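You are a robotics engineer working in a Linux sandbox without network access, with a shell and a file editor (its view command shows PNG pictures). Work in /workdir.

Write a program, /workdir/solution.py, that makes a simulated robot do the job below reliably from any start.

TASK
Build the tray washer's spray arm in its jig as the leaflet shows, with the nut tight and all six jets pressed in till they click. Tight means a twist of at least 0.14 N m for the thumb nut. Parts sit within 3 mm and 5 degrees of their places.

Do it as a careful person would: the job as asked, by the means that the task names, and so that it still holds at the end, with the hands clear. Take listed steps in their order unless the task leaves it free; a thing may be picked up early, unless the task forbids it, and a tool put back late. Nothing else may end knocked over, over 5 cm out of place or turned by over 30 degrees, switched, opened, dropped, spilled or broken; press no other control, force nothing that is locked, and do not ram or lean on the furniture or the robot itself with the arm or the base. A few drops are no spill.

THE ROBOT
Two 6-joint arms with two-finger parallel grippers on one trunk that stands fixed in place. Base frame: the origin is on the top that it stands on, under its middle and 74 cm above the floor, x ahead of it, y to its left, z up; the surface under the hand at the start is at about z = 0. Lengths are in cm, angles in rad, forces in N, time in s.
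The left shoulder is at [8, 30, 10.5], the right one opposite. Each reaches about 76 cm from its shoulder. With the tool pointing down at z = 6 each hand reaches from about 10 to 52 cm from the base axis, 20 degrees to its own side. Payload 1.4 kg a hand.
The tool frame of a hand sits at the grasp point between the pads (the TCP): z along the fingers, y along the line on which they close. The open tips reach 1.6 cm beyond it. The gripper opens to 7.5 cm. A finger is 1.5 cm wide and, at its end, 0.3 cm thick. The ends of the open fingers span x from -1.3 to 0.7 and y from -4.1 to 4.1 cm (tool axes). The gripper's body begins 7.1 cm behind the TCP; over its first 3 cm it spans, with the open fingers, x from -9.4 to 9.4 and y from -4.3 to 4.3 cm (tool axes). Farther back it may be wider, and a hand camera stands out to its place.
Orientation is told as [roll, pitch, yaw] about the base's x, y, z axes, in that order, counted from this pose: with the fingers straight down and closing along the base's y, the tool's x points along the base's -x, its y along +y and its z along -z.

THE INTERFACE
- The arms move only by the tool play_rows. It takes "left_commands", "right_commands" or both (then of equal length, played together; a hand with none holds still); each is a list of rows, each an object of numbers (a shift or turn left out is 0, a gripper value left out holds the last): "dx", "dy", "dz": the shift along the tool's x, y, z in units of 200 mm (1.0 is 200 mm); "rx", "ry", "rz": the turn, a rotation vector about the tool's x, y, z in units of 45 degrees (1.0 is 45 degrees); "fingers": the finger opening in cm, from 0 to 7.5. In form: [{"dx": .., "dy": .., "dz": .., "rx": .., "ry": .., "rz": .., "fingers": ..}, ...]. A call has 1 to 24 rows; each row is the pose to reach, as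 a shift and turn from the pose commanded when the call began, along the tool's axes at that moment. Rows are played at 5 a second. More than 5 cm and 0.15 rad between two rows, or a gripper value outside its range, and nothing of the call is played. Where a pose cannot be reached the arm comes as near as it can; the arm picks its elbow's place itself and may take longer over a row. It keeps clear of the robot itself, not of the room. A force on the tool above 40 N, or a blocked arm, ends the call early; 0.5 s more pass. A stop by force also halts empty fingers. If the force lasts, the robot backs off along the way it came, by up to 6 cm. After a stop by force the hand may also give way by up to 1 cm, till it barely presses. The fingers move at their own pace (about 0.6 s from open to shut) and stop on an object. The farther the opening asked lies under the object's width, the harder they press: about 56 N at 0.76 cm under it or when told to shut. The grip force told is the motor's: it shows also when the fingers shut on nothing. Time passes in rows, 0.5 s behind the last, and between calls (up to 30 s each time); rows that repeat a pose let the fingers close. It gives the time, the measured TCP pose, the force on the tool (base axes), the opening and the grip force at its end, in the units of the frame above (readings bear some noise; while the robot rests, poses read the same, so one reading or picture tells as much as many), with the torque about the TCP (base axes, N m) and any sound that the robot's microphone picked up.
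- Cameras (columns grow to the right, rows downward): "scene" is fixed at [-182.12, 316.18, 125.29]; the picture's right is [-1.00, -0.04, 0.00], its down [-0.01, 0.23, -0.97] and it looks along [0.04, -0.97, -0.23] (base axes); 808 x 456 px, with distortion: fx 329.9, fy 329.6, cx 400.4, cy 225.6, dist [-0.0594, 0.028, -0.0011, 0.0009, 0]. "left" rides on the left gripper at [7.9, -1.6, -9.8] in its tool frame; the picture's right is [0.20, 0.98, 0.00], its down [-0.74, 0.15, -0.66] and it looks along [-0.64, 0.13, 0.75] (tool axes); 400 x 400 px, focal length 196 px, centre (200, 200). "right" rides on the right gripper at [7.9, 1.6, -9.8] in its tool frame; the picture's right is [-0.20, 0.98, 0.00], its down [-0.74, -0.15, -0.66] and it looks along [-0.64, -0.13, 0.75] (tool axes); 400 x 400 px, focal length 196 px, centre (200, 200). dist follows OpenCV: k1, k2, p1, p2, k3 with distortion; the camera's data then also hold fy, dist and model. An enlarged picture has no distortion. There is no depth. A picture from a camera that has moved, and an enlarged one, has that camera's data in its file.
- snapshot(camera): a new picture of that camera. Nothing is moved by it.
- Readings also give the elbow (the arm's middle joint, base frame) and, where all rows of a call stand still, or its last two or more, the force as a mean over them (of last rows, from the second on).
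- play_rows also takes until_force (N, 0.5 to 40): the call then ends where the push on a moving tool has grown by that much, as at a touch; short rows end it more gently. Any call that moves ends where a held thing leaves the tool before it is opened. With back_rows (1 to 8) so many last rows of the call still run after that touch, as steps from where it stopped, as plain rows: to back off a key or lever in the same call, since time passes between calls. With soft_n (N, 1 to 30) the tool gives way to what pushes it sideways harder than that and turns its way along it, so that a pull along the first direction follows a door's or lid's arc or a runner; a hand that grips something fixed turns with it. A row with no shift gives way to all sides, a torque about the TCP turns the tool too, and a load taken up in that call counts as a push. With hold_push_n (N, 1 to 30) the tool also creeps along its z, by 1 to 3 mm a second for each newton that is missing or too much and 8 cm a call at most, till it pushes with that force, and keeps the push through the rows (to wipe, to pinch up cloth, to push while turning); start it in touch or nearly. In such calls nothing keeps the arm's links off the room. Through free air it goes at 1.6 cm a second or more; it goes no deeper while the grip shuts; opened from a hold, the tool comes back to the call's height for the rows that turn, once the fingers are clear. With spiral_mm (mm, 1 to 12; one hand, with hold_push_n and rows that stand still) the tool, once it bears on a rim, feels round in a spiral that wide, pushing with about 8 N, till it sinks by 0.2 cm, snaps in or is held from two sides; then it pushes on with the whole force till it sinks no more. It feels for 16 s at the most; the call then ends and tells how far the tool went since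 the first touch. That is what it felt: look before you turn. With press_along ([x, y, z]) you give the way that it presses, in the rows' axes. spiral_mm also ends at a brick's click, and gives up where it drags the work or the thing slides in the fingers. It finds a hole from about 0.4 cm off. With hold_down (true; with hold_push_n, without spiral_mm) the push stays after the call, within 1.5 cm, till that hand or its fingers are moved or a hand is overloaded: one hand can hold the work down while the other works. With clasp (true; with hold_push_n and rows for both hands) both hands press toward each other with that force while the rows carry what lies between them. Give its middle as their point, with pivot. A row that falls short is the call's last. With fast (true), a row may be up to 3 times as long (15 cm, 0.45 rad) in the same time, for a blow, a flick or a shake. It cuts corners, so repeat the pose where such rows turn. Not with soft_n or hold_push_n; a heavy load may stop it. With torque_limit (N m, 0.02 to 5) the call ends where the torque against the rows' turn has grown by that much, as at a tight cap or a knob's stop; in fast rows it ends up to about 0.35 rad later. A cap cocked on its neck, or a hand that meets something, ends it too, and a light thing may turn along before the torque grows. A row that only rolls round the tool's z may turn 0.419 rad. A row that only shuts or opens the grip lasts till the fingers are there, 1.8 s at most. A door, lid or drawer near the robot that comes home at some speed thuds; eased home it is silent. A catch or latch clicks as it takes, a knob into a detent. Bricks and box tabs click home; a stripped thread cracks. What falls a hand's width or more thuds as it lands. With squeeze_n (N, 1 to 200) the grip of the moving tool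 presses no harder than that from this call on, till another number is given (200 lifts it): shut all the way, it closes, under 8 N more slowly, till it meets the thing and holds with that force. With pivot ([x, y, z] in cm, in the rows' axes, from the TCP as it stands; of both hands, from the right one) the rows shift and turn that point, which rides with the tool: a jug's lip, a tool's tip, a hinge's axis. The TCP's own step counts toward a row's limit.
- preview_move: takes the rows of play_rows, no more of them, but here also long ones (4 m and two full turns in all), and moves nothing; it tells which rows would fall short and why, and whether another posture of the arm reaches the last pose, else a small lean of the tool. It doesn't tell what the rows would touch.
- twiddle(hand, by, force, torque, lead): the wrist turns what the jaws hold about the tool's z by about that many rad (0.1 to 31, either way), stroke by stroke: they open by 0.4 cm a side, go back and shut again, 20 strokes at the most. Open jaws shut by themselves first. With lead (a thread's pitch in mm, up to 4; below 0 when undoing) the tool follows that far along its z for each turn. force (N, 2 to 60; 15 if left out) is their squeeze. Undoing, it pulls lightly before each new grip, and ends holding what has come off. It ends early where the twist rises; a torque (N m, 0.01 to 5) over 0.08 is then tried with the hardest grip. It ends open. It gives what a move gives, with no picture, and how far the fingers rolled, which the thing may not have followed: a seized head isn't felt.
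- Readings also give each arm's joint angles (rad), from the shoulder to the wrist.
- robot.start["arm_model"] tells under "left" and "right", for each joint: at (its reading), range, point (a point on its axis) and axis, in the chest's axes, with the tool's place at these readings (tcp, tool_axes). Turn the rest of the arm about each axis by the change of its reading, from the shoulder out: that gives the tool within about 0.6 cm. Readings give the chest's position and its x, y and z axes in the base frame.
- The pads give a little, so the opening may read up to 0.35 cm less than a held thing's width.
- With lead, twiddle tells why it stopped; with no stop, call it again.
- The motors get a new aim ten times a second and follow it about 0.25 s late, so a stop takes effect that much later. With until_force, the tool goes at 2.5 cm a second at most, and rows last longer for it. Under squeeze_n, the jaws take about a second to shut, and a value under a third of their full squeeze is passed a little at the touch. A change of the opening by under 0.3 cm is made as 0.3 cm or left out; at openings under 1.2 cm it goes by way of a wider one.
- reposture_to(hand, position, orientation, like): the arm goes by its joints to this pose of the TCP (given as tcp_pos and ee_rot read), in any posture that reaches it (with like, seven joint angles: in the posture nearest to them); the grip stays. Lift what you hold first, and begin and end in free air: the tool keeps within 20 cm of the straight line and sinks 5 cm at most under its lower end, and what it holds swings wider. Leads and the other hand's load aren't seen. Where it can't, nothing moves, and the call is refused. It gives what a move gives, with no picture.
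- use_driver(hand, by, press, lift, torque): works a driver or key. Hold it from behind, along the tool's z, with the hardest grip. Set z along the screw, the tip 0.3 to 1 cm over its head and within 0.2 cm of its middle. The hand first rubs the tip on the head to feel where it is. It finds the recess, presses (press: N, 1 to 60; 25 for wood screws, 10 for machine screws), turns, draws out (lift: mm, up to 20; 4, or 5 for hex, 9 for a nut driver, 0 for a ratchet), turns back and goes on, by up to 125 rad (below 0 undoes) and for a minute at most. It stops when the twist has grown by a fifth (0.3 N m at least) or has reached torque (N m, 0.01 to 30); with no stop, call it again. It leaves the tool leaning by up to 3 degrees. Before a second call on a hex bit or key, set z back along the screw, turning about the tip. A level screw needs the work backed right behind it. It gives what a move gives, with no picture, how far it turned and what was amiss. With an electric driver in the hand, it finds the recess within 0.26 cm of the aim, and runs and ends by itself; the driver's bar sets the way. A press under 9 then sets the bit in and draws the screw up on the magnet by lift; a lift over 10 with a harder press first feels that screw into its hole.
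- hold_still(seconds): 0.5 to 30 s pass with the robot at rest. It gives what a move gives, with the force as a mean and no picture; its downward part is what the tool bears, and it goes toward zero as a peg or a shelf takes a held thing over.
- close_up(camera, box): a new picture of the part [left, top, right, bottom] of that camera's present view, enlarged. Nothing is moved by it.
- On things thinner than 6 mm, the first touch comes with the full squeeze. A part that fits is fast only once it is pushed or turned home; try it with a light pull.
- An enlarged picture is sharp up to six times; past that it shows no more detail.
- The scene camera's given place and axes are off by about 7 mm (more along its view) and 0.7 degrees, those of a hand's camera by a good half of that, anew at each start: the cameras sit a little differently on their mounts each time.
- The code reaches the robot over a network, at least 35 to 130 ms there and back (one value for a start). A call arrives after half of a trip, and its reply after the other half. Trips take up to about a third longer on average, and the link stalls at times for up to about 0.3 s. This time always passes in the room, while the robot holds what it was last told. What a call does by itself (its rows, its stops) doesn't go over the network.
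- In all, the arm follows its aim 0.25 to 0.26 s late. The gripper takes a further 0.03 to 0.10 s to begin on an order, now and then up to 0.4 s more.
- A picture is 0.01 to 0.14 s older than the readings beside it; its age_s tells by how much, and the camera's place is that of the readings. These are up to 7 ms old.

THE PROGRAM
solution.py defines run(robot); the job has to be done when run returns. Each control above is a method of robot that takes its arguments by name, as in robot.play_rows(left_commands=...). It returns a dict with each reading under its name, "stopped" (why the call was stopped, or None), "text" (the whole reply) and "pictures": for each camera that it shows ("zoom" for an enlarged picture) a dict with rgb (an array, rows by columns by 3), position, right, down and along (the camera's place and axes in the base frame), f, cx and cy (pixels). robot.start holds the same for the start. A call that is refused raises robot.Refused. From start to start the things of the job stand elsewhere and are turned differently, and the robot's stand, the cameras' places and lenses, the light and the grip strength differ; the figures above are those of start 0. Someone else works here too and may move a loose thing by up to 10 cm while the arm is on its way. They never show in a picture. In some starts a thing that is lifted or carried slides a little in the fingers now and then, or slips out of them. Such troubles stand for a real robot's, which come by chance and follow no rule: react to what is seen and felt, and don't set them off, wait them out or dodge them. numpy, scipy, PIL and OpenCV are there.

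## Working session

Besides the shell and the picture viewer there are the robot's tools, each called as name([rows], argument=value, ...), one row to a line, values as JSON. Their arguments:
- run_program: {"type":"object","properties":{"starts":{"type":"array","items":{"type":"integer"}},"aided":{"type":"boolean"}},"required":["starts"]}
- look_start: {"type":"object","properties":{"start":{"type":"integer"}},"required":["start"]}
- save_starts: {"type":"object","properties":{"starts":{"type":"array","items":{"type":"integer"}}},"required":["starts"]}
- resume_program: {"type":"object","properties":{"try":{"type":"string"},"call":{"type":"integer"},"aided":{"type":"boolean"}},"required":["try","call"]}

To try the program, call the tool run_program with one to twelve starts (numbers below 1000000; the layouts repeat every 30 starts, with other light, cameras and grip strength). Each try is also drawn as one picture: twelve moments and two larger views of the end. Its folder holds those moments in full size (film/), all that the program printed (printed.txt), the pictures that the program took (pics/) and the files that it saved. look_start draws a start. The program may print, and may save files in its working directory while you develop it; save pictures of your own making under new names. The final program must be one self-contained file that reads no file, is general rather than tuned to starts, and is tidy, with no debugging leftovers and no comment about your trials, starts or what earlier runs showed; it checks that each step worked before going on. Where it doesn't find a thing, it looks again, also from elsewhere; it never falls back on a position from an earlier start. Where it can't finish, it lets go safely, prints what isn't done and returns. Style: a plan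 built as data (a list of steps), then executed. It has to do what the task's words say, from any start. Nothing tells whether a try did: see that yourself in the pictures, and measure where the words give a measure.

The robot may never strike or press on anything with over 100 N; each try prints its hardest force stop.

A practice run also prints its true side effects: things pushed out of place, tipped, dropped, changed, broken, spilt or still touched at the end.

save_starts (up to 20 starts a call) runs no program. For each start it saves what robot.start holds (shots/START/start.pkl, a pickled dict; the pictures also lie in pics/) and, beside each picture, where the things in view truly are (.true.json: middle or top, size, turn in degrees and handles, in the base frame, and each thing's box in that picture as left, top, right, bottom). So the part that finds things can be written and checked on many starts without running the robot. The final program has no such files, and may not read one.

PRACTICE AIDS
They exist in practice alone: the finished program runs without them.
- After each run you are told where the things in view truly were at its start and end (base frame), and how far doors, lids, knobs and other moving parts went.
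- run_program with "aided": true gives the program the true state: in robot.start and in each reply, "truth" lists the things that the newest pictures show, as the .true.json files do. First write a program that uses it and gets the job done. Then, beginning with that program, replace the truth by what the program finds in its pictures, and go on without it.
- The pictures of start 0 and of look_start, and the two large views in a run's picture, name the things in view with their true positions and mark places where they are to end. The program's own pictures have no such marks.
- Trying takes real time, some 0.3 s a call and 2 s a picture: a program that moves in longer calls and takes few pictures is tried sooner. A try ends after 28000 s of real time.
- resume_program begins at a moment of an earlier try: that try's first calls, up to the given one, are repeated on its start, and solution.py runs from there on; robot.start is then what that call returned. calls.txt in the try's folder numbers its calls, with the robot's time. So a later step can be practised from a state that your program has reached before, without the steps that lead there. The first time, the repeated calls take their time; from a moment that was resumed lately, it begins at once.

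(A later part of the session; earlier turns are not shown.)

```bash
cd /workdir && cat src/h_handling.py
```

```text
# ------------------------------------------------------------------------------------------------
# Handling the parts
# ------------------------------------------------------------------------------------------------

FULL_GRIP = 200                     # lifts the limit on the squeeze
EMPTY = 0.5                         # an opening at which the fingers hold nothing
PROBE = 23                          # the push that tells a hole from its rim
PUSHES = (33, 36, 38)               # the hardest push of each try at a firm fit
HOPS = np.vstack([np.zeros(3), circle(0.22, corners=6), circle(0.42, corners=9)])
FLEX = 0.04                         # how far the readings run ahead of the pads, per newton
TWIST = 0.33                        # the nut's 0.14 N m, the wrist's friction, and a reserve


class Hands(Body):
    """What the robot can do with a single part."""

    def look(self, arm, thing, least=0.5):
        """Measures a thing in an enlarged picture; tells whether it is where it was expected."""
        picture = self.snap(arm) if thing.kind == "tube" else self.zoom(arm, thing.corners)
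        return self.scene.measure(picture, thing, least,
                                  lambda: thing.stir(SLID if thing.hand else NUDGED))

    def inspect(self, thing):
        """Takes a close look at how a loose thing lies."""
        scene = self.scene
        arm, tool = self.planner.viewpoint(thing)
        if arm is None:
            scene.things.remove(thing)
            raise Trouble(f"no hand can look at the {thing.kind}")
        self.travel(arm, tool, 6.0)
        scene.review([self.snap(arm)], but=thing)
        if not (self.look(arm, thing) if thing.kind == "tube"
                else scene.identify(self.zoom(arm, thing.corners, 1.8), thing)):
            scene.things.remove(thing)
            scene.blame_neighbour(thing, 1.5)
            raise Trouble(f"the {thing.kind} is not where it seemed to be")
        thing.inspected = True

    def pick(self, arm, thing, grasp):
        """Takes a thing from where it lies and lifts it."""
        def over(height):
            return shift(z=height) @ thing.pose @ grasp.tool

        thing.inspected = False
        thing.tried.append((arm, grasp.tool))
        self.travel(arm, over(LIFT), self.planner.opening(arm, thing, grasp))
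        arm.way_out = arm.joints
        if not self.look(arm, thing):
            raise Trouble(f"the {thing.kind} does not lie as expected")
        self.glide(arm, over(LIFT), 0.3)
        for height, within in ((1.6, 0.15), (0, 0.08)):
            if self.glide(arm, over(height), within, rounds=4, until_force=20):
                raise Trouble("the fingers have met something")
            self.look(arm, thing)
        self.glide(arm, over(0), 0.1, rounds=2)
        say("# at grasp", six(inv(over(0)) @ arm.pose))
        self.grip(arm, thing, grasp)
        taken = arm.pose
        self.withdraw(arm, LIFT * Z)
        if arm.gap < EMPTY or grasp.square and not self.has_hold(arm, thing):
            self.set_down(arm, thing, taken, taken @ inv(grasp.tool))
            raise Trouble(f"the {thing.kind} has slipped in the fingers")

    def grip(self, arm, thing, grasp):
        """Shuts the fingers, which centres the thing between them."""
        self.set_fingers(arm, 0)
        if arm.gap < EMPTY:
            raise Trouble(f"the fingers have missed the {thing.kind}")
        width = arm.gap + 0.12
        thing.pass_to(arm)
        say("# grip", thing.kind, arm.gap, grasp.width, six(thing.value @ grasp.tool))
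        thing.grasp = grasp._replace(width=width, square=grasp.square and abs(width - grasp.width) < 0.35)
        if thing.grasp.square:
            thing.stir((0.04, 0.6, 0.04, 0.08, 0.03, 0.4))
            self.scene.belief.absorb(
                lambda: six(thing.value @ grasp.tool)[1::2] / (0.03, 0.015, 0.015), [thing])

    def has_hold(self, arm, thing):
        """Finds out how a thing sits in the fingers; tells whether it is still square in them."""
        thing.stir(0.06 * SLID)
        if not (thing.grasp.square and abs(arm.gap + 0.12 - thing.grasp.width) < 0.35
                and self.look(arm, thing)):
            thing.grasp = thing.grasp._replace(square=False)
            self.scene.fallen.add(thing.kind)
        return thing.grasp.square

    def withdraw(self, arm, way):
        self.glide(arm, pose(way) @ arm.pose, 0.5, rounds=2)
        arm.way_out = None

    def let_go(self, arm, thing):
        """Opens the fingers a little."""
        self.ease(arm)
        thing.pass_to(None)
        self.set_fingers(arm, max(thing.grasp.width, arm.gap) + 0.8)

    def touch(self, arm, tool, direction, end, steered):
        """Moves in short steps along a line of poses, tool(way left), till the way left is down to
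        an end or the tool bears on something.  Beyond steered it lets itself be led aside.  Gives
        the way left."""
        def left():
            return (tool(0) - arm.pose)[:3, 3] @ direction

        friction, lag = 1.0, 0.0
        while left() > end + 0.03 and lag < 1.7:
            before = left()
            step = min(before - end + 0.08, 0.3 if before > steered - 0.6 else 0.6)
            target = tool(before - step)
            if before < steered:
                target[:3, 3] = arm.pose[:3, 3] + step * direction
            stopped = self.step_to(arm, target)
            moved, push = before - left(), -arm.force @ direction
            lag = max(lag + step - moved, 0)
            say("#  touch left %.2f lag %.2f" % (left(), lag), six(inv(tool(left())) @ arm.pose),
                arm.force)
            if stopped or (moved < step / 2 and push > friction + 4):
                break
            if moved > step / 2:
                friction = np.clip(push, 1, 4)
        return left()

    def push(self, arm, tool, direction, hardest):
        """Pushes on along a line of poses, harder and harder, till the part snaps in or has slid
        to its end.  Gives the way left."""
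        def left():
            return (tool(0) - arm.pose)[:3, 3] @ direction

        force, sliding = max(-arm.force @ direction, 5), np.inf
        while force < hardest + 1 and "snap" not in self.heard:
            before = left()
            if before < -0.4 - FLEX * force or (before < 0 and force > sliding + 7):
                break
            posture = arm.joints_for(tool(before - 0.15))
            stopped = self.bear(arm, posture + arm.chain.lead(posture, force * direction))
            say("#  push %.0f left %.2f" % (force, left()), six(inv(tool(left())) @ arm.pose),
                arm.force, self.heard)
            if stopped:
                break
            if before - left() > 0.25:
                sliding = force
            else:
                force += 2
        self.ease(arm)
        say("# eased %.2f" % left(), arm.force)
        return -np.inf if "snap" in self.heard else left()

    def lay_down(self, arm, thing, spot):
        """Carries a held thing to a spot on the table and lays it down."""
        tool = spot @ thing.grasp.laid
        self.travel(arm, shift(z=LIFT) @ tool)
        self.set_down(arm, thing, tool, tool @ inv(thing.grasp.tool))
        thing.inspected = off_rest(thing.kind, thing.pose) < 0.1 and self.look(arm, thing, 0.7)
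        thing.in_the_way, thing.tried = False, []

    def set_down(self, arm, thing, tool, place):
        """Lowers the tool toward a pose till the held thing bears, lets go and rises again."""
        def over(height):
            return shift(z=height) @ tool

        arm.way_out = arm.joints
        if arm.gap < EMPTY:
            raise Trouble(f"the {thing.kind} has slipped out of the fingers")
        if thing.grasp.square:
            sag = -carry(tool @ thing.value, thing.shape.corners)[:, 2].min()
            self.glide(arm, over(0.7 + max(sag, 0)), 0.2, rounds=2)
        self.touch(arm, over, -Z, -0.4, 0.3)
        self.let_go(arm, thing)
        thing.put(place, (0.4, 0.4, 0.03, 0.01, 0.01, 0.1))
        self.withdraw(arm, LIFT * Z)

    def sight(self, arm, thing, seat, reach=2.2):
        """Measures a part and its seat in one picture; tells whether both were there."""
        reach = max(reach, 0.7 * thing.shape.radius)
        spots = [seat.pose(0, before)[:3, 3] + seat.base.pose[:3, :3] @ side
                 for before in (0, seat.mouth) for side in (reach * X, -reach * X, 2.2 * Y, -2.2 * Y)]
        picture = self.zoom(arm, np.vstack(spots + [thing.pose[:3, 3]]), 0.3)
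        others = self.scene.every("jig") + seat.things + self.scene.fitted("nut", *JETS)
        others = [other for other in dict.fromkeys(others) if other is not thing]
        found = [self.scene.measure(picture, other) for other in others]
        slack = functools.partial(thing.stir, SLID) if thing.hand else None
        return self.scene.measure(picture, thing, slack=slack) and any(found)

    def line_up(self, arm, thing, seat, tool):
        """Brings a held part in line with its seat, just short of it."""
        for before in (0.9, 0.6, 0.4, 0.3, 0.3, 0.3):
            thing.stir(0.06 * SLID)
            wide = before > 0.5 or seat.mouth < seat.clear
            if not self.sight(arm, thing, seat, 6.2 if wide else 2.2) and before < 0.5:
                raise Trouble(f"the {thing.kind} and its seat do not show")
            miss = norm(np.cross((tool(0) - arm.pose)[:3, 3], seat.direction))
            say("# miss", miss)
            if before < 0.35 and miss < 0.07:
                break
            self.glide(arm, tool(seat.clear + before), 0.05, rounds=2)
        mark("aimed")

    def enter(self, arm, thing, seat, tool):
        """Starts a part into its seat; where it meets the rim, it tries a little to each side.
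        Gives the line of poses that has led in, and the way left."""
        def line(before):
            return pose(aside) @ tool(before)

        direction, entered = seat.direction, min(seat.stop + 0.25, seat.mouth - 0.3)
        self.heard, left = "", seat.clear
        for aside in carry(swing(Z, direction), HOPS if thing.setbacks else HOPS[:7]):
            if aside.any():
                say("# hop", aside)
                self.glide(arm, line(left + 0.45), 0.05, rounds=3)
            left = self.touch(arm, line, direction, seat.stop - 0.4, seat.mouth - 0.1)
            if seat.firm:
                hardest = PUSHES[0] if left < entered or thing.setbacks else PROBE
                pushed = self.push(arm, line, direction, hardest)
                if pushed < left - 0.25:
                    return line, pushed
                if pushed < seat.mouth - 0.75:
                    raise Trouble(f"the {thing.kind} is wedged in its seat")
            elif left < entered:
                return line, left
            self.ease(arm)
        raise Trouble(f"the {thing.kind} does not go in")

    def hangs_back(self, arm, thing, seat):
        """Whether a picture shows that a part has given way in the fingers instead of going in."""
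        thing.stir(SLID)
        return self.sight(arm, thing, seat) and seat.way_left(thing) > seat.mouth - 0.15

    def insert(self, arm, thing, seat, angle):
        """Brings a held part home into its seat, lets it go and checks how it sits."""
        def tool(before):
            return seat.pose(angle, before) @ inv(thing.value)

        self.travel(arm, tool(seat.clear + 1.3))
        arm.way_out, thing.angle = arm.joints, angle
        if not self.has_hold(arm, thing):
            raise Trouble(f"the {thing.kind} has slipped in the fingers")
        self.scene.settle()
        self.scene.review([self.snap(arm)])
        self.line_up(arm, thing, seat, tool)
        line, left = self.enter(arm, thing, seat, tool)
        for hardest in PUSHES:
            if (seat.firm and (left > 0 or thing.kind in JETS)
                    and self.push(arm, line, seat.direction, hardest) > seat.mouth - 1.2
                    and self.hangs_back(arm, thing, seat)):
                raise Trouble(f"the {thing.kind} is stuck before its seat")
            self.let_go(arm, thing)
            self.withdraw(arm, 2.5 * Z)
            left = self.check_seat(arm, thing, seat, 0 if seat.firm else seat.stop)
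            home = "snap" in self.heard if thing.kind in JETS else left < seat.limit
            if home or not seat.firm or left > seat.mouth or hardest == PUSHES[-1]:
                break
            arm.way_out = arm.joints
            self.glide(arm, thing.pose @ thing.grasp.tool, 0.1, until_force=20)
            self.grip(arm, thing, thing.grasp)
        if not home and not (seat.firm and left < seat.mouth - 0.25):
            thing.stir(ROUGHLY)
            self.scene.fallen.add(thing.kind)
            raise Trouble(f"the {thing.kind} does not sit as it should")
        if not home:
            print(f"A {thing.kind} is in its hole, but it may not be all the way home.")
        thing.seat = seat

    def check_seat(self, arm, thing, seat, guess):
        """Measures how far before its end a part is in its seat; inf if it does not show there."""
        self.scene.settle()
        thing.shape = FITTED.get(thing.kind, thing.shape)
        for retry in (False, True):
            if retry:
                self.glide(arm, shift(z=1.5) @ arm.pose, 0.5, rounds=1)
            self.scene.belief.recast(thing, lambda: seat.pose(thing.angle, guess), seat.things)
            thing.loosen(np.r_[np.where(seat.way, 0.2 + retry, 0.05), 0.01, 0.01,
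                               0.03 / thing.shape.radius])
            if self.sight(arm, thing, seat):
                say("# seated", six(inv(seat.pose(thing.angle)) @ thing.pose))
                return seat.way_left(thing)
        return np.inf

    def screw(self, nut):
        """Turns the nut down its thread, stroke by stroke, till it is tight."""
        seat, hold = nut.seat, grasps("nut")[0].tool
        arm, turns = self.planner.stroke(nut, hold)
        left = seat.way_left(nut)
        if len(turns) < 6:
            raise Trouble("no hand can turn the nut")

        def tool(angle, above=0.0):
            return seat.pose(angle, max(left, 0) + above) @ hold

        def sweep(angles, **options):
            return self.play(arm, arm.joints_for(np.array([tool(a) for a in angles])), **options)

        self.travel(arm, tool(turns[0], 2.5), 4.4)
        arm.way_out = arm.joints
        for _ in range(int(70 / (turns[0] - turns[-1]))):
            left = self.check_seat(arm, nut, seat, left)
            if left > 1.2:
                raise Trouble("the nut is not on its thread")
            self.glide(arm, tool(turns[0]), 0.1, rounds=3)
            self.set_fingers(arm, 0, squeeze_n=36)
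            if left > 0.35:
                self.step_to(arm, shift(z=-0.45) @ arm.pose)
            stopped = sweep(turns[1:], torque_limit=0.2)
            angle = turns[np.argmin([norm(tool(a) - arm.pose) for a in turns])]
            say("# stroke", left, stopped, angle - turns[0], arm.torque, arm.force)
            tight = bool(stopped) and self.twist(arm, seat, angle - turns[-1])
            self.set_fingers(arm, 4.4, squeeze_n=FULL_GRIP)
            if tight:
                self.withdraw(arm, 2.5 * Z)
                return min(left, self.check_seat(arm, nut, seat, 0)) < 0.3
            sweep(turns[turns >= angle][::-1])
            self.glide(arm, tool(turns[0]), 0.15, rounds=2)
        raise Trouble("the nut does not get tight")

    def twist(self, arm, seat, most):
        """Turns the nut on in small steps; tells whether it takes the twist for tight."""
        self.set_fingers(arm, 0, squeeze_n=FULL_GRIP)
        axis = seat.pose(0)
        for _ in range(min(int(most / 0.04) + 3, 16)):
            say("#  twist", arm.torque)
            if arm.torque[2] > TWIST:
                return True
            self.step_to(arm, axis @ turn(-Z * 0.04) @ inv(axis) @ arm.pose)
        return False
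```

```bash
cd /workdir && cat src/i_job.py src/g_moving.py
```

```text
# ------------------------------------------------------------------------------------------------
# The job
# ------------------------------------------------------------------------------------------------

class Fitter(Hands):
    """The steps of the job.  Each makes one attempt and tells whether the step is done."""

    def __init__(self, robot):
        super().__init__(robot)
        self.target, self.fumbles = None, 0

    def find_things(self):
        def known():
            return all(map(self.scene.one, PATTERNS)) and not self.scene.missing()

        if self.scene.table is None:
            self.first_survey()
        else:
            self.survey(known)
        return known() or (self.surveys > 0 and all(map(self.scene.one, ("jig", "tube"))))

    def clear_jig(self):
        """Lays aside the parts that lie where the arm is to be built, or against other parts."""
        def on_site(thing):
            return (thing.kind not in ("axle", "tube")
                    and SITE.distance(carry(back, thing.corners)).min() < 0)

        def leans(thing):
            if not thing.inspected:
                return scene.neighbour(thing, 1.0)
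            return thing.corners[:, 2].min() > 0.6 or thing.kind in JETS and scene.neighbour(thing, 0.2)

        scene = self.scene
        back = inv(scene.one("jig").pose)
        return not (self.free_hands()
                    or self.make_room([t for t in scene.loose() if on_site(t) or leans(t)]))

    def fit(self, kind):
        """Puts one part of a kind into its seat."""
        if self.free_hands(kind) or self.make_room():
            return False
        parts = [thing for thing in self.scene.every(kind) if thing.seat is None]
        if not parts:
            self.search(kind)
            return False
        thing = self.target = min(parts, key=lambda part: (
            not part.hand, part.setbacks, part is not self.target, not part.inspected))
        seats = self.planner.first_seats(thing, seats_for(self.scene, kind))
        if not thing.hand and not thing.inspected:
            self.inspect(thing)
        if thing.kind != kind or not (thing.hand or self.take(thing, seats)):
            return False
        cost, seat, angle = self.planner.best_seat(thing.hand, thing, seats)
        if np.isinf(cost):
            self.fumbles = 2
            raise Trouble(f"the {kind} cannot be fitted as it is held")
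        self.insert(thing.hand, thing, seat, angle)
        return True

    def tighten(self, kind):
        self.target = self.scene.one(kind)
        if not self.screw(self.target):
            raise Trouble(f"the {kind} jams above its seat")
        return True

    def rest(self):
        self.free_hands()
        for arm in self.arms:
            self.park(arm)
        return True

    def take(self, thing, seats):
        """Picks a thing up.  Tells whether it is held for one of the seats; else it has been laid
        where it can be taken better."""
        move = self.planner.plan(thing, seats)
        if move.arm is None:
            self.scene.blame_neighbour(thing, 3.0)
            raise Trouble(f"no hand can take the {thing.kind}")
        self.fumbles = 0
        self.pick(move.arm, thing, move.grasp)
        if move.spot is not None:
            self.lay_down(move.arm, thing, move.spot)
        return move.spot is None

    def make_room(self, things=()):
        """Works on laying aside a part that is in the way of another, or else one of some things;
        tells whether there was any."""
        things = [thing for thing in self.scene.loose()
                  if (thing.in_the_way or thing in things) and thing.setbacks < 4]
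        if things:
            thing = self.target = max(things, key=lambda t: (t.in_the_way, t.inspected, t.middle[2]))
            if thing.inspected:
                self.take(thing, ())
            else:
                self.inspect(thing)
        return bool(things)

    def free_hands(self, wanted=None):
        """Lays down what the hands hold, unless it is of the wanted kind and held well; tells
        whether there was anything."""
        held = [thing for thing in self.scene.things if thing.hand
                and not (thing.kind == wanted and thing.grasp.square and self.fumbles < 2)]
        for thing in held:
            seats = seats_for(self.scene, wanted) if thing.kind == wanted else ()
            move = self.planner.detour(thing, [(0, thing.hand, thing.grasp)],
                                       self.planner.homeward(thing, seats))
            if move.arm is None:
                raise Trouble(f"there is no place for the {thing.kind}")
            self.lay_down(thing.hand, thing, move.spot)
        return bool(held)

    def search(self, kind):
        """Looks for a part: first round the place where one was lost, then all over the table."""
        def found():
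            return any(thing.kind == kind for thing in self.scene.loose())

        lost, self.target = self.target, None
        if lost and lost not in self.scene.things:
            arm, tool = self.planner.viewpoint(lost, (15, 19))
            if arm:
                self.travel(arm, tool, 7.5)
                self.scene.review([self.snap(arm)])
        if not found():
            self.survey(found)

    def recover(self):
        """Takes the hands clear after a failed attempt, and notes what they have lost."""
        self.fumbles += 1
        if self.target:
            self.target.setbacks += 1
        for arm in self.arms:
            thing = self.load(arm)
            if arm.way_out is not None and thing:
                self.ease(arm)
            if thing and arm.gap < EMPTY:
                thing.pass_to(None)
                thing.put(spot_at(*thing.middle[:2], 0) @ RESTS[thing.kind][0], ROUGHLY)
                self.scene.things.remove(thing)
                self.scene.fallen.add(thing.kind)
            elif not thing and arm.grip > 5:
                self.set_fingers(arm, arm.gap + 1.0, squeeze_n=FULL_GRIP)
            if arm.way_out is not None:
                way_out, arm.way_out = arm.way_out, None
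                self.glide(arm, arm.pose_at(way_out), 0.5, rounds=3)


Step = collections.namedtuple("Step", "words action arguments attempts")

PLAN = [
    Step("find the jig and the parts", Fitter.find_things, (), 4),
    Step("clear the jig", Fitter.clear_jig, (), 40),
    Step("set the axle into the jig's pocket", Fitter.fit, ("axle",), 16),
    Step("put the bearing ring over the axle", Fitter.fit, ("ring",), 16),
    Step("lay the spray tube over the axle", Fitter.fit, ("tube",), 16),
    Step("put the thumb nut on", Fitter.fit, ("nut",), 16),
    Step("tighten the thumb nut", Fitter.tighten, ("nut",), 4),
    *[Step("push an end stopper in", Fitter.fit, ("stopper",), 16)] * COUNTS["stopper"],
    *[Step("press a blue jet in", Fitter.fit, ("blue jet",), 16)] * COUNTS["blue jet"],
    *[Step("press a red jet in", Fitter.fit, ("red jet",), 16)] * COUNTS["red jet"],
    Step("take the hands clear", Fitter.rest, (), 3),
]


def carry_out(fitter, step):
    """Makes attempts at a step; gives None when it is done, else the last trouble."""
    trouble, shaken = "it took too many attempts", False
    for _ in range(step.attempts):
        try:
            if shaken:
                shaken = False
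                fitter.recover()
            if step.action(fitter, *step.arguments):
                return None
        except (Trouble, fitter.robot.Refused, ArithmeticError, ValueError, cv2.error) as error:
            say("# TROUBLE", step.words, repr(error))
            trouble, shaken = str(error), True
    return trouble


def run(robot):
    execute(Fitter(robot), PLAN)


def execute(fitter, plan):
    for number, step in enumerate(plan):
        mark(number, step)
        trouble = carry_out(fitter, step)
        if trouble:
            print(f"Stopped, as {trouble}. Not done:", "; ".join(left.words for left in plan[number:]))
            carry_out(fitter, Step("back off", lambda fitter: fitter.recover() or True, (), 2))
            carry_out(fitter, PLAN[-1])
            return
    print("The spray arm is built.")


# ------------------------------------------------------------------------------------------------
# Moving and looking
# ------------------------------------------------------------------------------------------------

class Trouble(Exception):
    """An attempt has failed; the job may go on with another one."""


# Poses of the survey: reach, bearing (inward from the arm's foot), height, lean of the tool.
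SURVEY = [(20, -0.3, 15, 0), (20, 0.3, 15, 0), (20, 0.85, 15, 0), (20, 1.35, 15, 0),
          (26, 1.1, 22, -0.4), (26, 0.55, 22, -0.4), (26, 0, 22, -0.4), (26, -0.55, 22, -0.4),
          (26, -1.1, 22, -0.4), (20, -1.4, 15, 0), (20, -0.85, 15, 0)]
PARKED = SURVEY[-1]


class Body:
    """The robot with what it knows: moves the arms and takes pictures."""

    def __init__(self, robot):
        self.robot, self.scene = robot, Scene(robot.start)
        self.planner, self.arms = Planner(self.scene), self.scene.arms
        self.heard, self.surveys = "", 0

    def call(self, control, **arguments):
        reply = getattr(self.robot, control)(**arguments)
        if "left_tcp_pos" in reply:
            for arm in self.arms:
                arm.note(reply)
                arm.wander(arm.joints)
        self.heard += "".join(line for line in reply["text"].splitlines() if line.startswith("heard"))
        return reply

    def load(self, arm):
        return next((thing for thing in self.scene.things if thing.hand is arm), None)

    def play(self, arm, postures, gap=None, rest=1, start=None, **options):
        """Moves the motors' aim as from a posture, the present one if none is given, through some
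        others; gives the reason if the arm was stopped."""
        start = arm.joints if start is None else start
        poses, origin = list(arm.chain.forward(np.array(postures))), arm.chain.forward(start)
        poses += poses[-1:] * rest
        arm.aim = arm.aim + postures[-1] - start
        for first in range(0, len(poses), 22):
            steps = [six(inv(origin) @ T) / np.repeat([20, PI / 4], 3) for T in poses[first:first + 22]]
            rows = [dict(zip(("dx", "dy", "dz", "rx", "ry", "rz"), step.tolist())) for step in steps]
            if gap is not None:
                rows = [dict(row, fingers=float(np.clip(gap, 0, 7.5))) for row in rows]
            stopped = self.call("play_rows", **{arm.name + "_commands": rows}, **options)["stopped"]
            if stopped:
                arm.aim = arm.joints
                return stopped
            origin = poses[first:first + 22][-1]
        return None

    def bear(self, arm, aim):
        """Sets the motors' aim, which leads the arm while it pushes."""
        return self.play(arm, rows_along(arm.chain, [arm.aim, aim], 2.0), start=arm.aim)

    def ease(self, arm):
        """Takes the push off the tool."""
        for _ in range(3):
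            if abs((arm.aim - arm.joints) * Chain.STIFFNESS).max() > 70:
                self.bear(arm, arm.joints)

    def set_fingers(self, arm, gap, **options):
        self.play(arm, [arm.joints], gap, rest=2, **options)

    def step_to(self, arm, target, stride=1.5, **options):
        """One straight move of the tool toward a true pose."""
        here = arm.pose
        way = six(inv(here) @ target)
        count = int(max(norm(way[:3]) / stride, norm(way[3:]) / 0.1)) + 1
        postures = arm.joints_for(np.array([between(here, target, (k + 1) / count)
                                            for k in range(count)]))
        if arm.chain.room(postures).min() < -0.3:
            raise Trouble("a pose is out of reach")
        play, base = arm.play, arm.joints[0]
        for posture in postures:
            if abs(posture[0] - base - play) > 0.0006:
                play = -np.sign(posture[0] - base - play) * arm.PLAY
            base = posture[0] = posture[0] - play
        return self.play(arm, postures, **options)

    def glide(self, arm, target, within=0.1, rounds=5, **options):
        """Moves the tool straight to a true pose, and makes up for where it falls short."""
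        for _ in range(rounds):
            miss = six(inv(arm.pose) @ target)
            if norm(miss[:3]) < within and norm(miss[3:]) < 0.005 + within / 10:
                break
            stopped = self.step_to(arm, target, **options)
            if stopped:
                return stopped
        arm.aim = arm.joints
        return None

    def travel(self, arm, target, gap=None, within=0.4):
        """Takes the tool to a true pose round all that is in the way, the other arm parked."""
        self.park(next(other for other in self.arms if other is not arm))
        self.swing_to(arm, arm.joints_for(target), gap)
        if self.glide(arm, target, within, rounds=2):
            raise Trouble("the arm has met something")

    def swing_to(self, arm, goal, gap=None):
        path = self.planner.route(arm, goal, max(arm.gap, gap or 0), self.load(arm))
        if path is None:
            raise Trouble("there is no free way for the arm")
        if self.play(arm, path, gap):
            raise Trouble("the arm was stopped on its way")

    def survey_posture(self, arm, reach, bearing, height, lean):
        return arm.chain.inverse(shift(*arm.foot[:2, 3], height) @ turn(-Z * arm.side * bearing)
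                                 @ shift(reach) @ DOWN @ turn(Y * lean))

    def park(self, arm):
        goal = self.survey_posture(arm, *PARKED)
        if abs(goal - arm.joints).max() > 0.2:
            self.swing_to(arm, goal)

    def snap(self, arm):
        return Picture(arm, self.call("snapshot", camera=arm.name)["pictures"][arm.name])

    def zoom(self, arm, points, border=0.8):
        """An enlarged picture of some points in the base frame, with a border round them."""
        view = arm.view
        points = carry(inv(arm.pose @ arm.mount.value), points)
        pixels = view.project(points)
        low, high = pixels.min(0), pixels.max(0)
        size = np.clip(max(high - low) + 2 * border * view.f / max(points[:, 2].mean(), 5),
                       view.size / 5.5, view.size)
        corner = np.clip((low + high - size) / 2, 0, view.size - size)
        box = [int(value) for value in (*corner, *(corner.astype(int) + int(size)))]
        return Picture(arm, self.call("close_up", camera=arm.name, box=box)["pictures"]["zoom"])

    def calibrate_camera(self, arm):
        """Finds where a camera truly sits from its view of the fingers at two openings."""
        for gap in (3.0, 7.5):
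            self.set_fingers(arm, gap)
            self.set_fingers(arm, gap)
            ends = carry(arm.pose, [(0, side * gap / 2, z) for side in (-1, 1) for z in (TIP, -4)])
            self.scene.measure_fingers(self.zoom(arm, ends, 1.2))

    def first_survey(self):
        """Looks over the whole table with both hands, to learn the arms' errors and find the things."""
        scene, pictures = self.scene, []
        for arm in self.arms:
            for place in SURVEY:
                goal = self.survey_posture(arm, *place)
                self.play(arm, rows_along(arm.chain, [arm.joints, goal], 4), 7.5)
                if place is SURVEY[0]:
                    self.calibrate_camera(arm)
                pictures.append(self.snap(arm))
        pictures += [arm.view for arm in self.arms]
        calibrate_joints(scene.belief, self.arms, pictures)
        for arm, foot in zip(self.arms, scene.every("foot")):
            foot.value = shift(*arm.stand.value[:2, 3])
        scene.find_large(pictures)
        scene.find_small(pictures, scene.missing())

    def survey(self, enough):
        """Looks over the table again, each time from other places, till enough() has been found."""
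        self.surveys += 1
        farther, aside = ((0, 0), (7, 0.25), (-3, -0.25))[self.surveys % 3]
        for arm in self.arms:
            self.park(next(other for other in self.arms if other is not arm))
            pictures = []
            for reach, bearing, height, lean in SURVEY:
                goal = self.survey_posture(arm, reach + farther, bearing + aside, height, lean)
                if np.min(self.scene.clearance(arm, goal[None], 7.5)) > 1.5:
                    self.swing_to(arm, goal, 7.5)
                    pictures.append(self.snap(arm))
            self.scene.review(pictures)
            if enough():
                return
```

```bash
cd /workdir && cat src/f_planning.py
```

```text
# ------------------------------------------------------------------------------------------------
# Grasps, seats, and the choice among them
# ------------------------------------------------------------------------------------------------

DOWN = turn(Y * PI)
LIFT = 3.5                                      # the straight way down to a grasp and up from it

LEANS = (0, -0.2, 0.2, -0.4, 0.4, -0.6, 0.6, -0.75)     # above 0 the camera is lifted

# tool is the tool's pose in the thing's frame, laid its pose in the frame of a spot on the table
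# when it lays the thing down there.  A square grasp turns the thing into line with the pads.
Grasp = collections.namedtuple("Grasp", "tool laid width cost square")


def tool_at(x, y, z, yaw, lean):
    """The pose of a tool with its pads at a point, or as low as its fingers' ends may go."""
    hand = DOWN @ turn(Y * lean) @ pose(-PAD)
    ends = carry(hand, [(FINGER[0, 1], 0, TIP), (FINGER[0, 2], 0, TIP)])
    return spot_at(x, y, yaw, max(z, 0.25 - ends[:, 2].min())) @ hand


def span(points, margin=0.0):
    """Of points in the tool's frame, those that the fingers meet on either side as they shut."""
    back = TIP + margin - points[:, 2]
    points = points[(back > 0) & (points[:, 0] < FINGER[0, 1] + margin) & (
        points[:, 0] > np.interp(back, FINGER[:, 0], FINGER[:, 2]) - margin)]
    y = points[:, 1] if len(points) else np.zeros(0)
    return points[y < y.min(initial=9) + 0.06], points[y > y.max(initial=-9) - 0.06]


@functools.lru_cache(maxsize=None)
def grasps(kind):
    """The grasps with which a part that lies in its usual way can be fitted."""
    yaws, both, rest = np.arange(24) * PI / 12, (0, PI), RESTS[kind][0]
    if kind in ("axle", "ring", "nut"):
        z, width = {"axle": (3.4, 1.6), "ring": (0.6, 3.4), "nut": (1.1, 3.04)}[kind]
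        ways = [(0, yaw, lean, 0) for yaw in yaws for lean in LEANS[:1 if kind == "nut" else 5]]
    elif kind == "tube":
        z, width = TUBE_SIDE / 2, TUBE_SIDE
        ways = [(x, yaw, lean, abs(x) / 3) for x in (0, -2.5, 2.5, -5, 5) for yaw in both
                for lean in LEANS[:5]]
    elif kind == "stopper":
        z, width = 0.94, 2.56
        ways = [(x, PI, lean, 0) for x, lean in ((-1.12, 0.4), (-1.06, 0.2), (-0.97, 0), (-1.25, -0.2))]
        ways += [(-1.5, PI, -0.38, 0.4), (-1.36, 0, -0.4, 0.2), (-1.19, 0, -0.5, 0), (-1.05, 0, -0.6, 0.2)]
    else:
        z, width = JETS[kind]["radius"], 2 * JETS[kind]["radius"]
        ways = [(0.3, PI, lean, 2.2 + 4 * lean) for lean in (-0.55, -0.65, -0.73)]
    found = [(tool_at(x, 0, z, yaw, lean), cost + 1.5 * lean ** 2) for x, yaw, lean, cost in ways]
    return [Grasp(inv(rest) @ tool, tool, width, cost, True) for tool, cost in found]


@functools.lru_cache(maxsize=None)
def pinches(kind, number):
    """Grasps from all sides of a thing in one of its rests, which serve to lay it somewhere else.
    If it does not lie in its usual way, those are best that tip it over toward that."""
    shape, rest, found = SHAPES[kind], RESTS[kind][number], []
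    points, middle = carry(rest, shape.points), carry(rest, shape.middle)
    offsets = np.linspace(-0.66, 0.66, 7) * min(shape.half.max(), 12)
    for yaw, offset, rise, lean in itertools.product(np.arange(24) * PI / 12, offsets, (0, 0.35), LEANS):
        x, y, _ = middle + offset * turn(Z * yaw)[:3, 0]
        tool = tool_at(x, y, middle[2] + rise, yaw, lean)
        local = carry(inv(tool), points)
        (near, far), wider = span(local, -0.1), span(local, 0.2)
        if min(len(near), len(far)) == 0:
            continue
        low, high = wider[0][:, 1].min(), wider[1][:, 1].max()
        width, along = far[:, 1].max() - near[:, 1].min(), tool[:3, :3].T @ turn(Z * yaw)[:3, 0]
        apart = max((near @ along).min() - (far @ along).max(),
                    (far @ along).min() - (near @ along).max(), 0)
        slant = max(apart / max(width, 0.1), (high - low - width) / 0.6)
        if not 1.2 < width < 6 or slant > 0.55:
            continue
        tool = tool @ shift(y=(low + high) / 2)
        cost = 0.2 + 1.5 * lean ** 2 + 2 * rise + 4 * slant + 0.3 * abs(offset) + 0.1 * width
        laid, penalty = tool, 6 * bool(number)
        for end in (min(LEANS), max(LEANS)) if number else ():
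            tipped = tool @ pose(PAD) @ turn(Y * (end - lean)) @ pose(-PAD)
            place = tipped @ inv(tool) @ rest
            if off_rest(kind, place) < off_rest(kind, rest) - 1.15:
                x, y, _ = carry(place, shape.middle)
                laid, penalty = shift(-x, -y, -carry(place, shape.corners)[:, 2].min()) @ tipped, 0
        found.append(Grasp(inv(rest) @ tool, laid, high - low, cost + penalty, False))
    return found


class Seat:
    """Where a part ends: its pose on a base, about the axis of a pivot, and how it gets there.

    The part may be turned about its z by any of the turns, and goes in along way, a direction in
    its frame.  clear, mouth and stop are lengths before the end: there it is free of everything,
    there it has to be in line, and there a light push ends.  A firm fit goes on under a hard push."""

    def __init__(self, base, place, turns, way, clear, mouth=None, stop=0.0, pivot=None, firm=False):
        self.base, self.pivot, self.place, self.turns = base, pivot or base, place, turns
        self.way, self.clear, self.mouth, self.stop = way, clear, mouth or clear, stop
        self.firm, self.limit = firm, 0.12 if firm else stop + min((self.mouth - stop) / 2, 0.7)

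    def pose(self, angle, before=0.0):
        frame = pose(self.pivot.pose[:3, 3], self.base.pose[:3, :3])
        return frame @ self.place @ turn(Z * angle) @ pose(-before * self.way)

    @property
    def direction(self):
        return self.pose(0)[:3, :3] @ self.way

    def way_left(self, thing):
        return (self.pose(0) - thing.pose)[:3, 3] @ self.direction

    @property
    def things(self):
        return list(dict.fromkeys([self.base, self.pivot]))


def seats_for(scene, kind):
    """The seats of a kind of part that are still free."""
    jig, axle, tube = (scene.one(name) for name in ("jig", "axle", "tube"))
    any_turn = np.arange(48 if kind in JETS else 24) * PI / (24 if kind in JETS else 12)
    if kind == "axle":
        seats = [Seat(jig, shift(z=PLATE), np.arange(4) * PI / 2, -Z, 1.0)]
    elif kind == "ring":
        seats = [Seat(jig, shift(z=1.4), any_turn, -Z, 5.4, 3.9, pivot=axle)]
    elif kind == "tube":
        seats = [Seat(jig, shift(z=SEAT - PLATE), (0, PI), -Z, 4.2, 2.7, pivot=axle)]
    elif kind == "nut":
        seats = [Seat(jig, shift(z=5.3), any_turn, -Z, 1.5, stop=0.75, pivot=axle)]
    elif kind == "stopper":
        seats = [Seat(tube, turn(Z * end) @ shift(-TUBE_END, 0, TUBE_SIDE / 2), (0,), X, PLUG,
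                      stop=PLUG - 0.5, firm=True) for end in (0, PI)]
    else:
        length = JETS[kind]["length"]
        seats = [Seat(tube, shift(x, 0, TUBE_SIDE), any_turn, -Z, length, stop=length - 0.7, firm=True)
                 for x in HOLES[kind]]
    taken = [thing.pose[:3, 3] for thing in scene.fitted(kind)]
    return [seat for seat in seats if all(norm(seat.pose(0)[:3, 3] - spot) > 2.5 for spot in taken)]


Move = collections.namedtuple("Move", "cost arm grasp spot")
NO_MOVE = Move(np.inf, None, None, None)


def cheapest(entries):
    return min(entries, key=lambda entry: entry[0])


class Planner:
    """Chooses the hand and the grasp for a part, and where to lay it down if none leads home."""

    def __init__(self, scene):
        self.scene = scene

    def rate(self, arm, tools, gaps, retreat, but, quick=False, push=None, leeway=0.0, margin=0.7):
        """The cost of bringing the tool to each pose from that pose plus a retreat; inf if it fails.
        Less room than a margin costs; with leeway the fingers may even seem to graze things."""
        away = tools.copy()
        away[:, :3, 3] += retreat
        joints, joints_away = arm.joints_for(tools), arm.joints_for(away)
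        room = np.minimum(arm.chain.room(joints), arm.chain.room(joints_away))
        if push is not None:
            room = np.minimum(room, arm.chain.room(joints + arm.chain.lead(joints, push)) + 0.1)
        costs = np.where(room > 0.04 - 0.2 * leeway, 3.5 * ramp(room, 0.3, 0) ** 2, np.inf)
        if quick:
            return costs
        gaps, least = np.broadcast_to(gaps, len(tools)), np.full(len(tools), np.inf)
        for postures, wider in ((joints, 0.7), (joints, 0), ((joints + joints_away) / 2, 0.7),
                                (joints_away, 0.7)):
            chosen = np.flatnonzero(np.isfinite(costs))
            for some in np.split(chosen, range(200, len(chosen), 200)) if len(chosen) else ():
                table, things = self.scene.clearance(arm, postures[some], gaps[some] + wider, but=but)
                least[some] = np.minimum(least[some], things)
                costs[some[(table < -0.05) | (things < 0.03 - leeway)]] = np.inf
        chosen = np.isfinite(costs)
        sight = carry((tools + away)[chosen] / 2, np.linspace(arm.mount.value[:3, 3], PAD, 12)[:-2])
        costs[chosen] += 4 * ramp(self.scene.room(sight, np.zeros(10), but), 0.6, 0)
        return costs + 3 * ramp(least, margin, 0) ** 2 + 10 * ramp(least, 0, -1)

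    @staticmethod
    def leeway(thing):
        return min(0.12 * thing.setbacks, 0.5)

    def at_spots(self, arm, thing, spots, chosen, quick):
        """The costs of taking or laying down a thing, for each of the spots and grasps."""
        tools = spots[:, None] @ np.array([grasp.laid for grasp in chosen])
        gaps = np.tile([grasp.width for grasp in chosen], len(spots))
        costs = self.rate(arm, tools.reshape(-1, 4, 4), gaps, LIFT * Z, [thing], quick)
        return costs.reshape(len(spots), -1)

    def at_seat(self, arm, thing, seat, holds, width, leeway=0.0):
        """The costs of fitting a thing, for each of the seat's turns and each hold."""
        tools = np.array([seat.pose(angle) for angle in seat.turns])[:, None] @ holds
        costs = self.rate(arm, tools.reshape(-1, 4, 4), width, -seat.direction * (seat.clear + 0.6),
                          [thing], push=28 * seat.direction if seat.firm else None,
                          leeway=leeway + self.leeway(thing), margin=0.35)
        return costs.reshape(len(tools), -1)

    def free_spots(self, thing):
        """Spots on the table to lay a thing down, and a cost for how crowded each is."""
        points = GRID[::7, ::7][cv2.erode(self.scene.table.astype(np.uint8),
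                                          np.ones((31, 31)))[::7, ::7] > 0].astype(float)
        points = points[(points[:, 0] > 12) & (points[:, 0] < 52)]
        spots = np.array([spot_at(x, y, k * PI / 6) for x, y, _ in points for k in range(12)])
        outline = carry(spots @ RESTS[thing.kind][0],
                        thing.shape.points[::1 + len(thing.shape.points) // 25])
        site = SITE.distance(carry(inv(self.scene.one("jig").pose), outline.reshape(-1, 3)))
        room = np.minimum(self.scene.room(outline, np.full(outline.shape[1], 2.0), [thing]) + 2,
                          site.reshape(len(spots), -1).min(1))
        return spots[room > 2], 1.5 * ramp(room[room > 2], 5, 2)

    def homeward(self, thing, seats):
        """The (cost, arm, grasp) of each way to fit a thing; without seats, a guess."""
        table, found = grasps(thing.kind), []
        holds = np.array([grasp.tool for grasp in table])
        for arm in self.scene.arms:
            costs = [self.at_seat(arm, thing, seat, holds, table[0].width).min(0) for seat in seats]
            costs = np.min(costs, axis=0) if seats else np.zeros(len(table))
            found += [(cost + grasp.cost, arm, grasp) for cost, grasp in zip(costs, table)]
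        return found

    def first_seats(self, thing, seats):
        """Those of some seats whose filling bars the way to the others least."""
        def cost(seat):
            return min(cheapest(self.homeward(thing, [seat]))[0], 9)

        costs, tolls = {seat: cost(seat) for seat in seats}, {}
        for seat in seats:
            self.scene.things.append(Thing(Belief(), thing.kind, seat.pose(0), 0.0))
            tolls[seat] = sum(cost(other) - costs[other] for other in seats if other is not seat)
            self.scene.things.pop()
        say("# seats", np.array(list(costs.values())), np.array(list(tolls.values())))
        return [seat for seat in seats if tolls[seat] < min(tolls.values()) + 0.7]

    def takes(self, thing, ways):
        """Adds to the (cost, arm, grasp) of some ways the cost of taking a thing where it lies."""
        found = []
        for arm in self.scene.arms:
            own = [way for way in ways if way[1] is arm and np.isfinite(way[0])]
            if own:
                holds = np.array([way[2].tool for way in own])
                costs = self.rate(arm, thing.pose @ holds, [way[2].width for way in own], LIFT * Z,
                                  [thing], leeway=self.leeway(thing))
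                for hold in (hold for other, hold in thing.tried if other is arm):
                    costs += 2 * np.exp(-norm((holds - hold)[:, :3, :3], axis=(1, 2)) ** 2 / 0.3)
                found += [(way[0] + cost, *way[1:]) for way, cost in zip(own, costs)]
        return found

    def plan(self, thing, seats=()):
        """The best Move toward one of the seats; without seats, toward a free spot."""
        onward, direct = self.homeward(thing, seats), NO_MOVE
        if seats and thing.rest == 0:
            direct = cheapest([NO_MOVE] + [Move(*way, None) for way in self.takes(thing, onward)])
        say("# plan", thing.kind, thing.rest, thing.middle, "home", cheapest(onward)[0], "direct",
            direct.cost)
        if direct.cost < 3 or np.isinf(cheapest(onward)[0]):
            return direct
        ways = [(grasp.cost, arm, grasp) for arm in self.scene.arms
                for grasp in pinches(thing.kind, thing.rest)]
        return cheapest([self.detour(thing, self.takes(thing, ways), onward), direct])

    def detour(self, thing, ways, onward):
        """The best Move to a spot on the table, given the (cost, arm, grasp) of each way to hold a
        thing now, and of each way to fit it."""
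        spots, crowding = self.free_spots(thing)

        def legs(options, some, quick):
            rows = [(np.full(len(some), np.inf), None, None)]
            for arm in self.scene.arms:
                chosen = sorted((way for way in options if way[1] is arm and np.isfinite(way[0])),
                                key=lambda way: way[0])[:16]
                if chosen:
                    there = self.at_spots(arm, thing, spots[some], [way[2] for way in chosen], quick)
                    rows += [(way[0] + there[:, k], *way[1:]) for k, way in enumerate(chosen)]
            costs = np.array([row[0] for row in rows])
            return costs.min(0), [rows[k][1:] for k in costs.argmin(0)]

        def totals(some, quick):
            (first, how), (second, _) = legs(ways, some, quick), legs(onward, some, quick)
            nearer = 20 + 0.2 * norm(spots[some, :2, 3] - (25, 0), axis=1)
            way = 0.01 * norm(spots[some, :3, 3] - thing.middle, axis=1)
            return first + np.minimum(second, nearer) + crowding[some] + way + 2, how

        rough, best = totals(np.arange(len(spots)), True)[0], NO_MOVE
        order = np.argsort(rough)[:min(240, np.isfinite(rough).sum())]
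        for some in np.split(order, range(24, len(order), 24)) if len(order) else ():
            if rough[some[0]] > best.cost - 0.5:
                break
            costs, how = totals(some, False)
            k = costs.argmin()
            best = cheapest([best, Move(costs[k], *how[k], spots[some[k]])])
        say("# detour", best.cost, best.arm and (best.arm.name, best.spot[:2, 3], best.grasp.cost,
                                                 best.grasp.width))
        return best

    def stroke(self, nut, hold):
        """The arm that turns the nut best, and the turns of its stroke."""
        turns, found = -0.11 * np.arange(115), []
        tools = np.array([nut.seat.pose(angle) for angle in turns]) @ hold
        for arm in self.scene.arms:
            costs = self.rate(arm, tools, 4.0, Z, [nut, *self.scene.every("tube")],
                              leeway=0.25 + self.leeway(nut))
            free = np.isfinite(costs)
            for run in np.split(np.arange(len(turns)), np.flatnonzero(np.diff(free)) + 1):
                found.append((np.sum(costs[run] / 5 - 1), arm, turns[run[1:-2]]))
        return cheapest(found)[1:]

    def opening(self, arm, thing, grasp):
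        """The opening of the fingers that leaves the most room to a thing and its neighbours."""
        spare = np.arange(0.4, 2.1, 0.2)
        joints = np.tile(arm.joints_for(thing.pose @ grasp.tool), (len(spare), 1))
        room = self.scene.clearance(arm, joints, grasp.width + spare, but=[thing])[1]
        return min(grasp.width + spare[np.minimum(room + 0.1, spare / 2).argmax()], 7.5)

    def best_seat(self, arm, thing, seats):
        """The (cost, seat, turn) at which a held thing is fitted best."""
        found = []
        for seat in seats:
            costs = self.at_seat(arm, thing, seat, inv(thing.value)[None], arm.gap, 0.2)[:, 0]
            found.append((costs.min(), seat, seat.turns[costs.argmin()]))
        return cheapest(found)

    def viewpoint(self, thing, distances=(7, 10, 15, 20)):
        """The arm, and the pose of its tool, that give a good look at a thing."""
        leans = (0, 0.3, -0.3, 0.6, -0.6, 0.9, -0.9)
        options = list(itertools.product(np.arange(16) * PI / 8, leans, distances))
        tools = np.array([pose(thing.middle) @ turn(Z * yaw) @ DOWN @ turn(Y * lean)
                          @ shift(-1.5, 0, -distance) for yaw, lean, distance in options])
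        found, outline = [], carry(thing.pose, thing.shape.points[::1 + len(thing.shape.points) // 40])
        for arm in self.scene.arms:
            joints = arm.joints_for(tools)
            usable = np.flatnonzero(arm.chain.room(joints) > 0.05)
            if not len(usable):
                continue
            room = np.min(self.scene.clearance(arm, joints[usable], 6.0), axis=0)
            for k in usable[room > 1.5]:
                eye = (tools[k] @ arm.mount.value)[:3, 3]
                hidden = sum(other.shape.hides(carry(inv(other.pose), outline),
                                               carry(inv(other.pose), eye), -0.05).mean()
                             for other in self.scene.things if other is not thing
                             and norm(other.middle - thing.middle) < other.shape.radius + 8)
                steep = unit(eye - thing.middle)[2]
                found.append((0.15 * options[k][2] + 4 * abs(steep - 0.9) + 6 * hidden
                              + 0.2 * abs(joints[k] - arm.joints).max(), arm, tools[k]))
        return min(found, key=lambda entry: entry[0], default=(0, None, None))[1:]

    def route(self, arm, goal, gap, load):
        """Postures that lead from the present one to a goal with room all round; None if none do."""
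        start, rng = arm.joints, np.random.default_rng(0)
        ends = np.min(self.scene.clearance(arm, np.array([start, goal]), gap, load), axis=0)

        def judge(vias):
            path = rows_along(arm.chain, [start, *vias, goal], 2.5)
            if arm.chain.room(np.array(vias)).min() < min(0.0, arm.chain.room(start)):
                return np.inf, vias
            room = np.min(self.scene.clearance(arm, path, gap, load), axis=0)
            steps = np.arange(len(path))
            wanted = np.minimum(3, np.minimum(ends[0] + 0.8 * (steps + 1), ends[1] + 0.8 * steps[::-1]))
            lack = np.maximum(wanted - room, 0)
            return 0.1 * len(path) + np.sum(lack ** 2) + 100 * (room < 0.4 * wanted - 0.1).any(), vias

        raised = np.eye(6)[1]
        options = [[start - a * raised, goal - b * raised]
                   for a, b in ((0, 0), (0.2, 0), (0, 0.2), (0.2, 0.2), (0.45, 0.45))]
        best = judge(options[0])
        if best[0] > 0.1 * len(rows_along(arm.chain, [start, goal], 2.5)) + 0.2:
            tucked = [np.r_[q[0], -0.2, 1.8, 1.2, PI / 2, q[5]] for q in (start, goal)]
            options.append([options[3][0], *tucked, options[3][1]])
            best = cheapest(map(judge, options))
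        for attempt in range(150):
            if best[0] < (8 if attempt < 30 else 100):
                break
            vias = best[1] if len(best[1]) > 2 else [best[1][0], sum(best[1]) / 2, best[1][1]]
            shaken = [q + rng.normal(0, 0.25, 6) * (rng.random() < 0.5) for q in vias]
            best = cheapest([best, judge(shaken)])
        say("# route", round(best[0], 1), attempt, len(best[1]), ends)
        return rows_along(arm.chain, [start, *best[1], goal], 3.5) if best[0] < 100 else None


def rows_along(chain, postures, step):
    """Postures along a polygon, no more than a step and 0.13 rad of the tool apart."""
    rows = []
    for a, b in zip(postures, postures[1:]):
        tools = chain.forward(np.linspace(a, b, 9))
        shifts = norm(np.diff(tools[:, :3, 3], axis=0), axis=1)
        turns = norm(np.diff(tools[:, :3, :3], axis=0), axis=(1, 2)) / np.sqrt(2)
        count = int(np.ceil(8 * max(shifts.max() / step, turns.max() / 0.125) - 1e-6))
        rows += list(np.linspace(a, b, count + 1)[1:])
    return np.array(rows or [postures[-1]])
```

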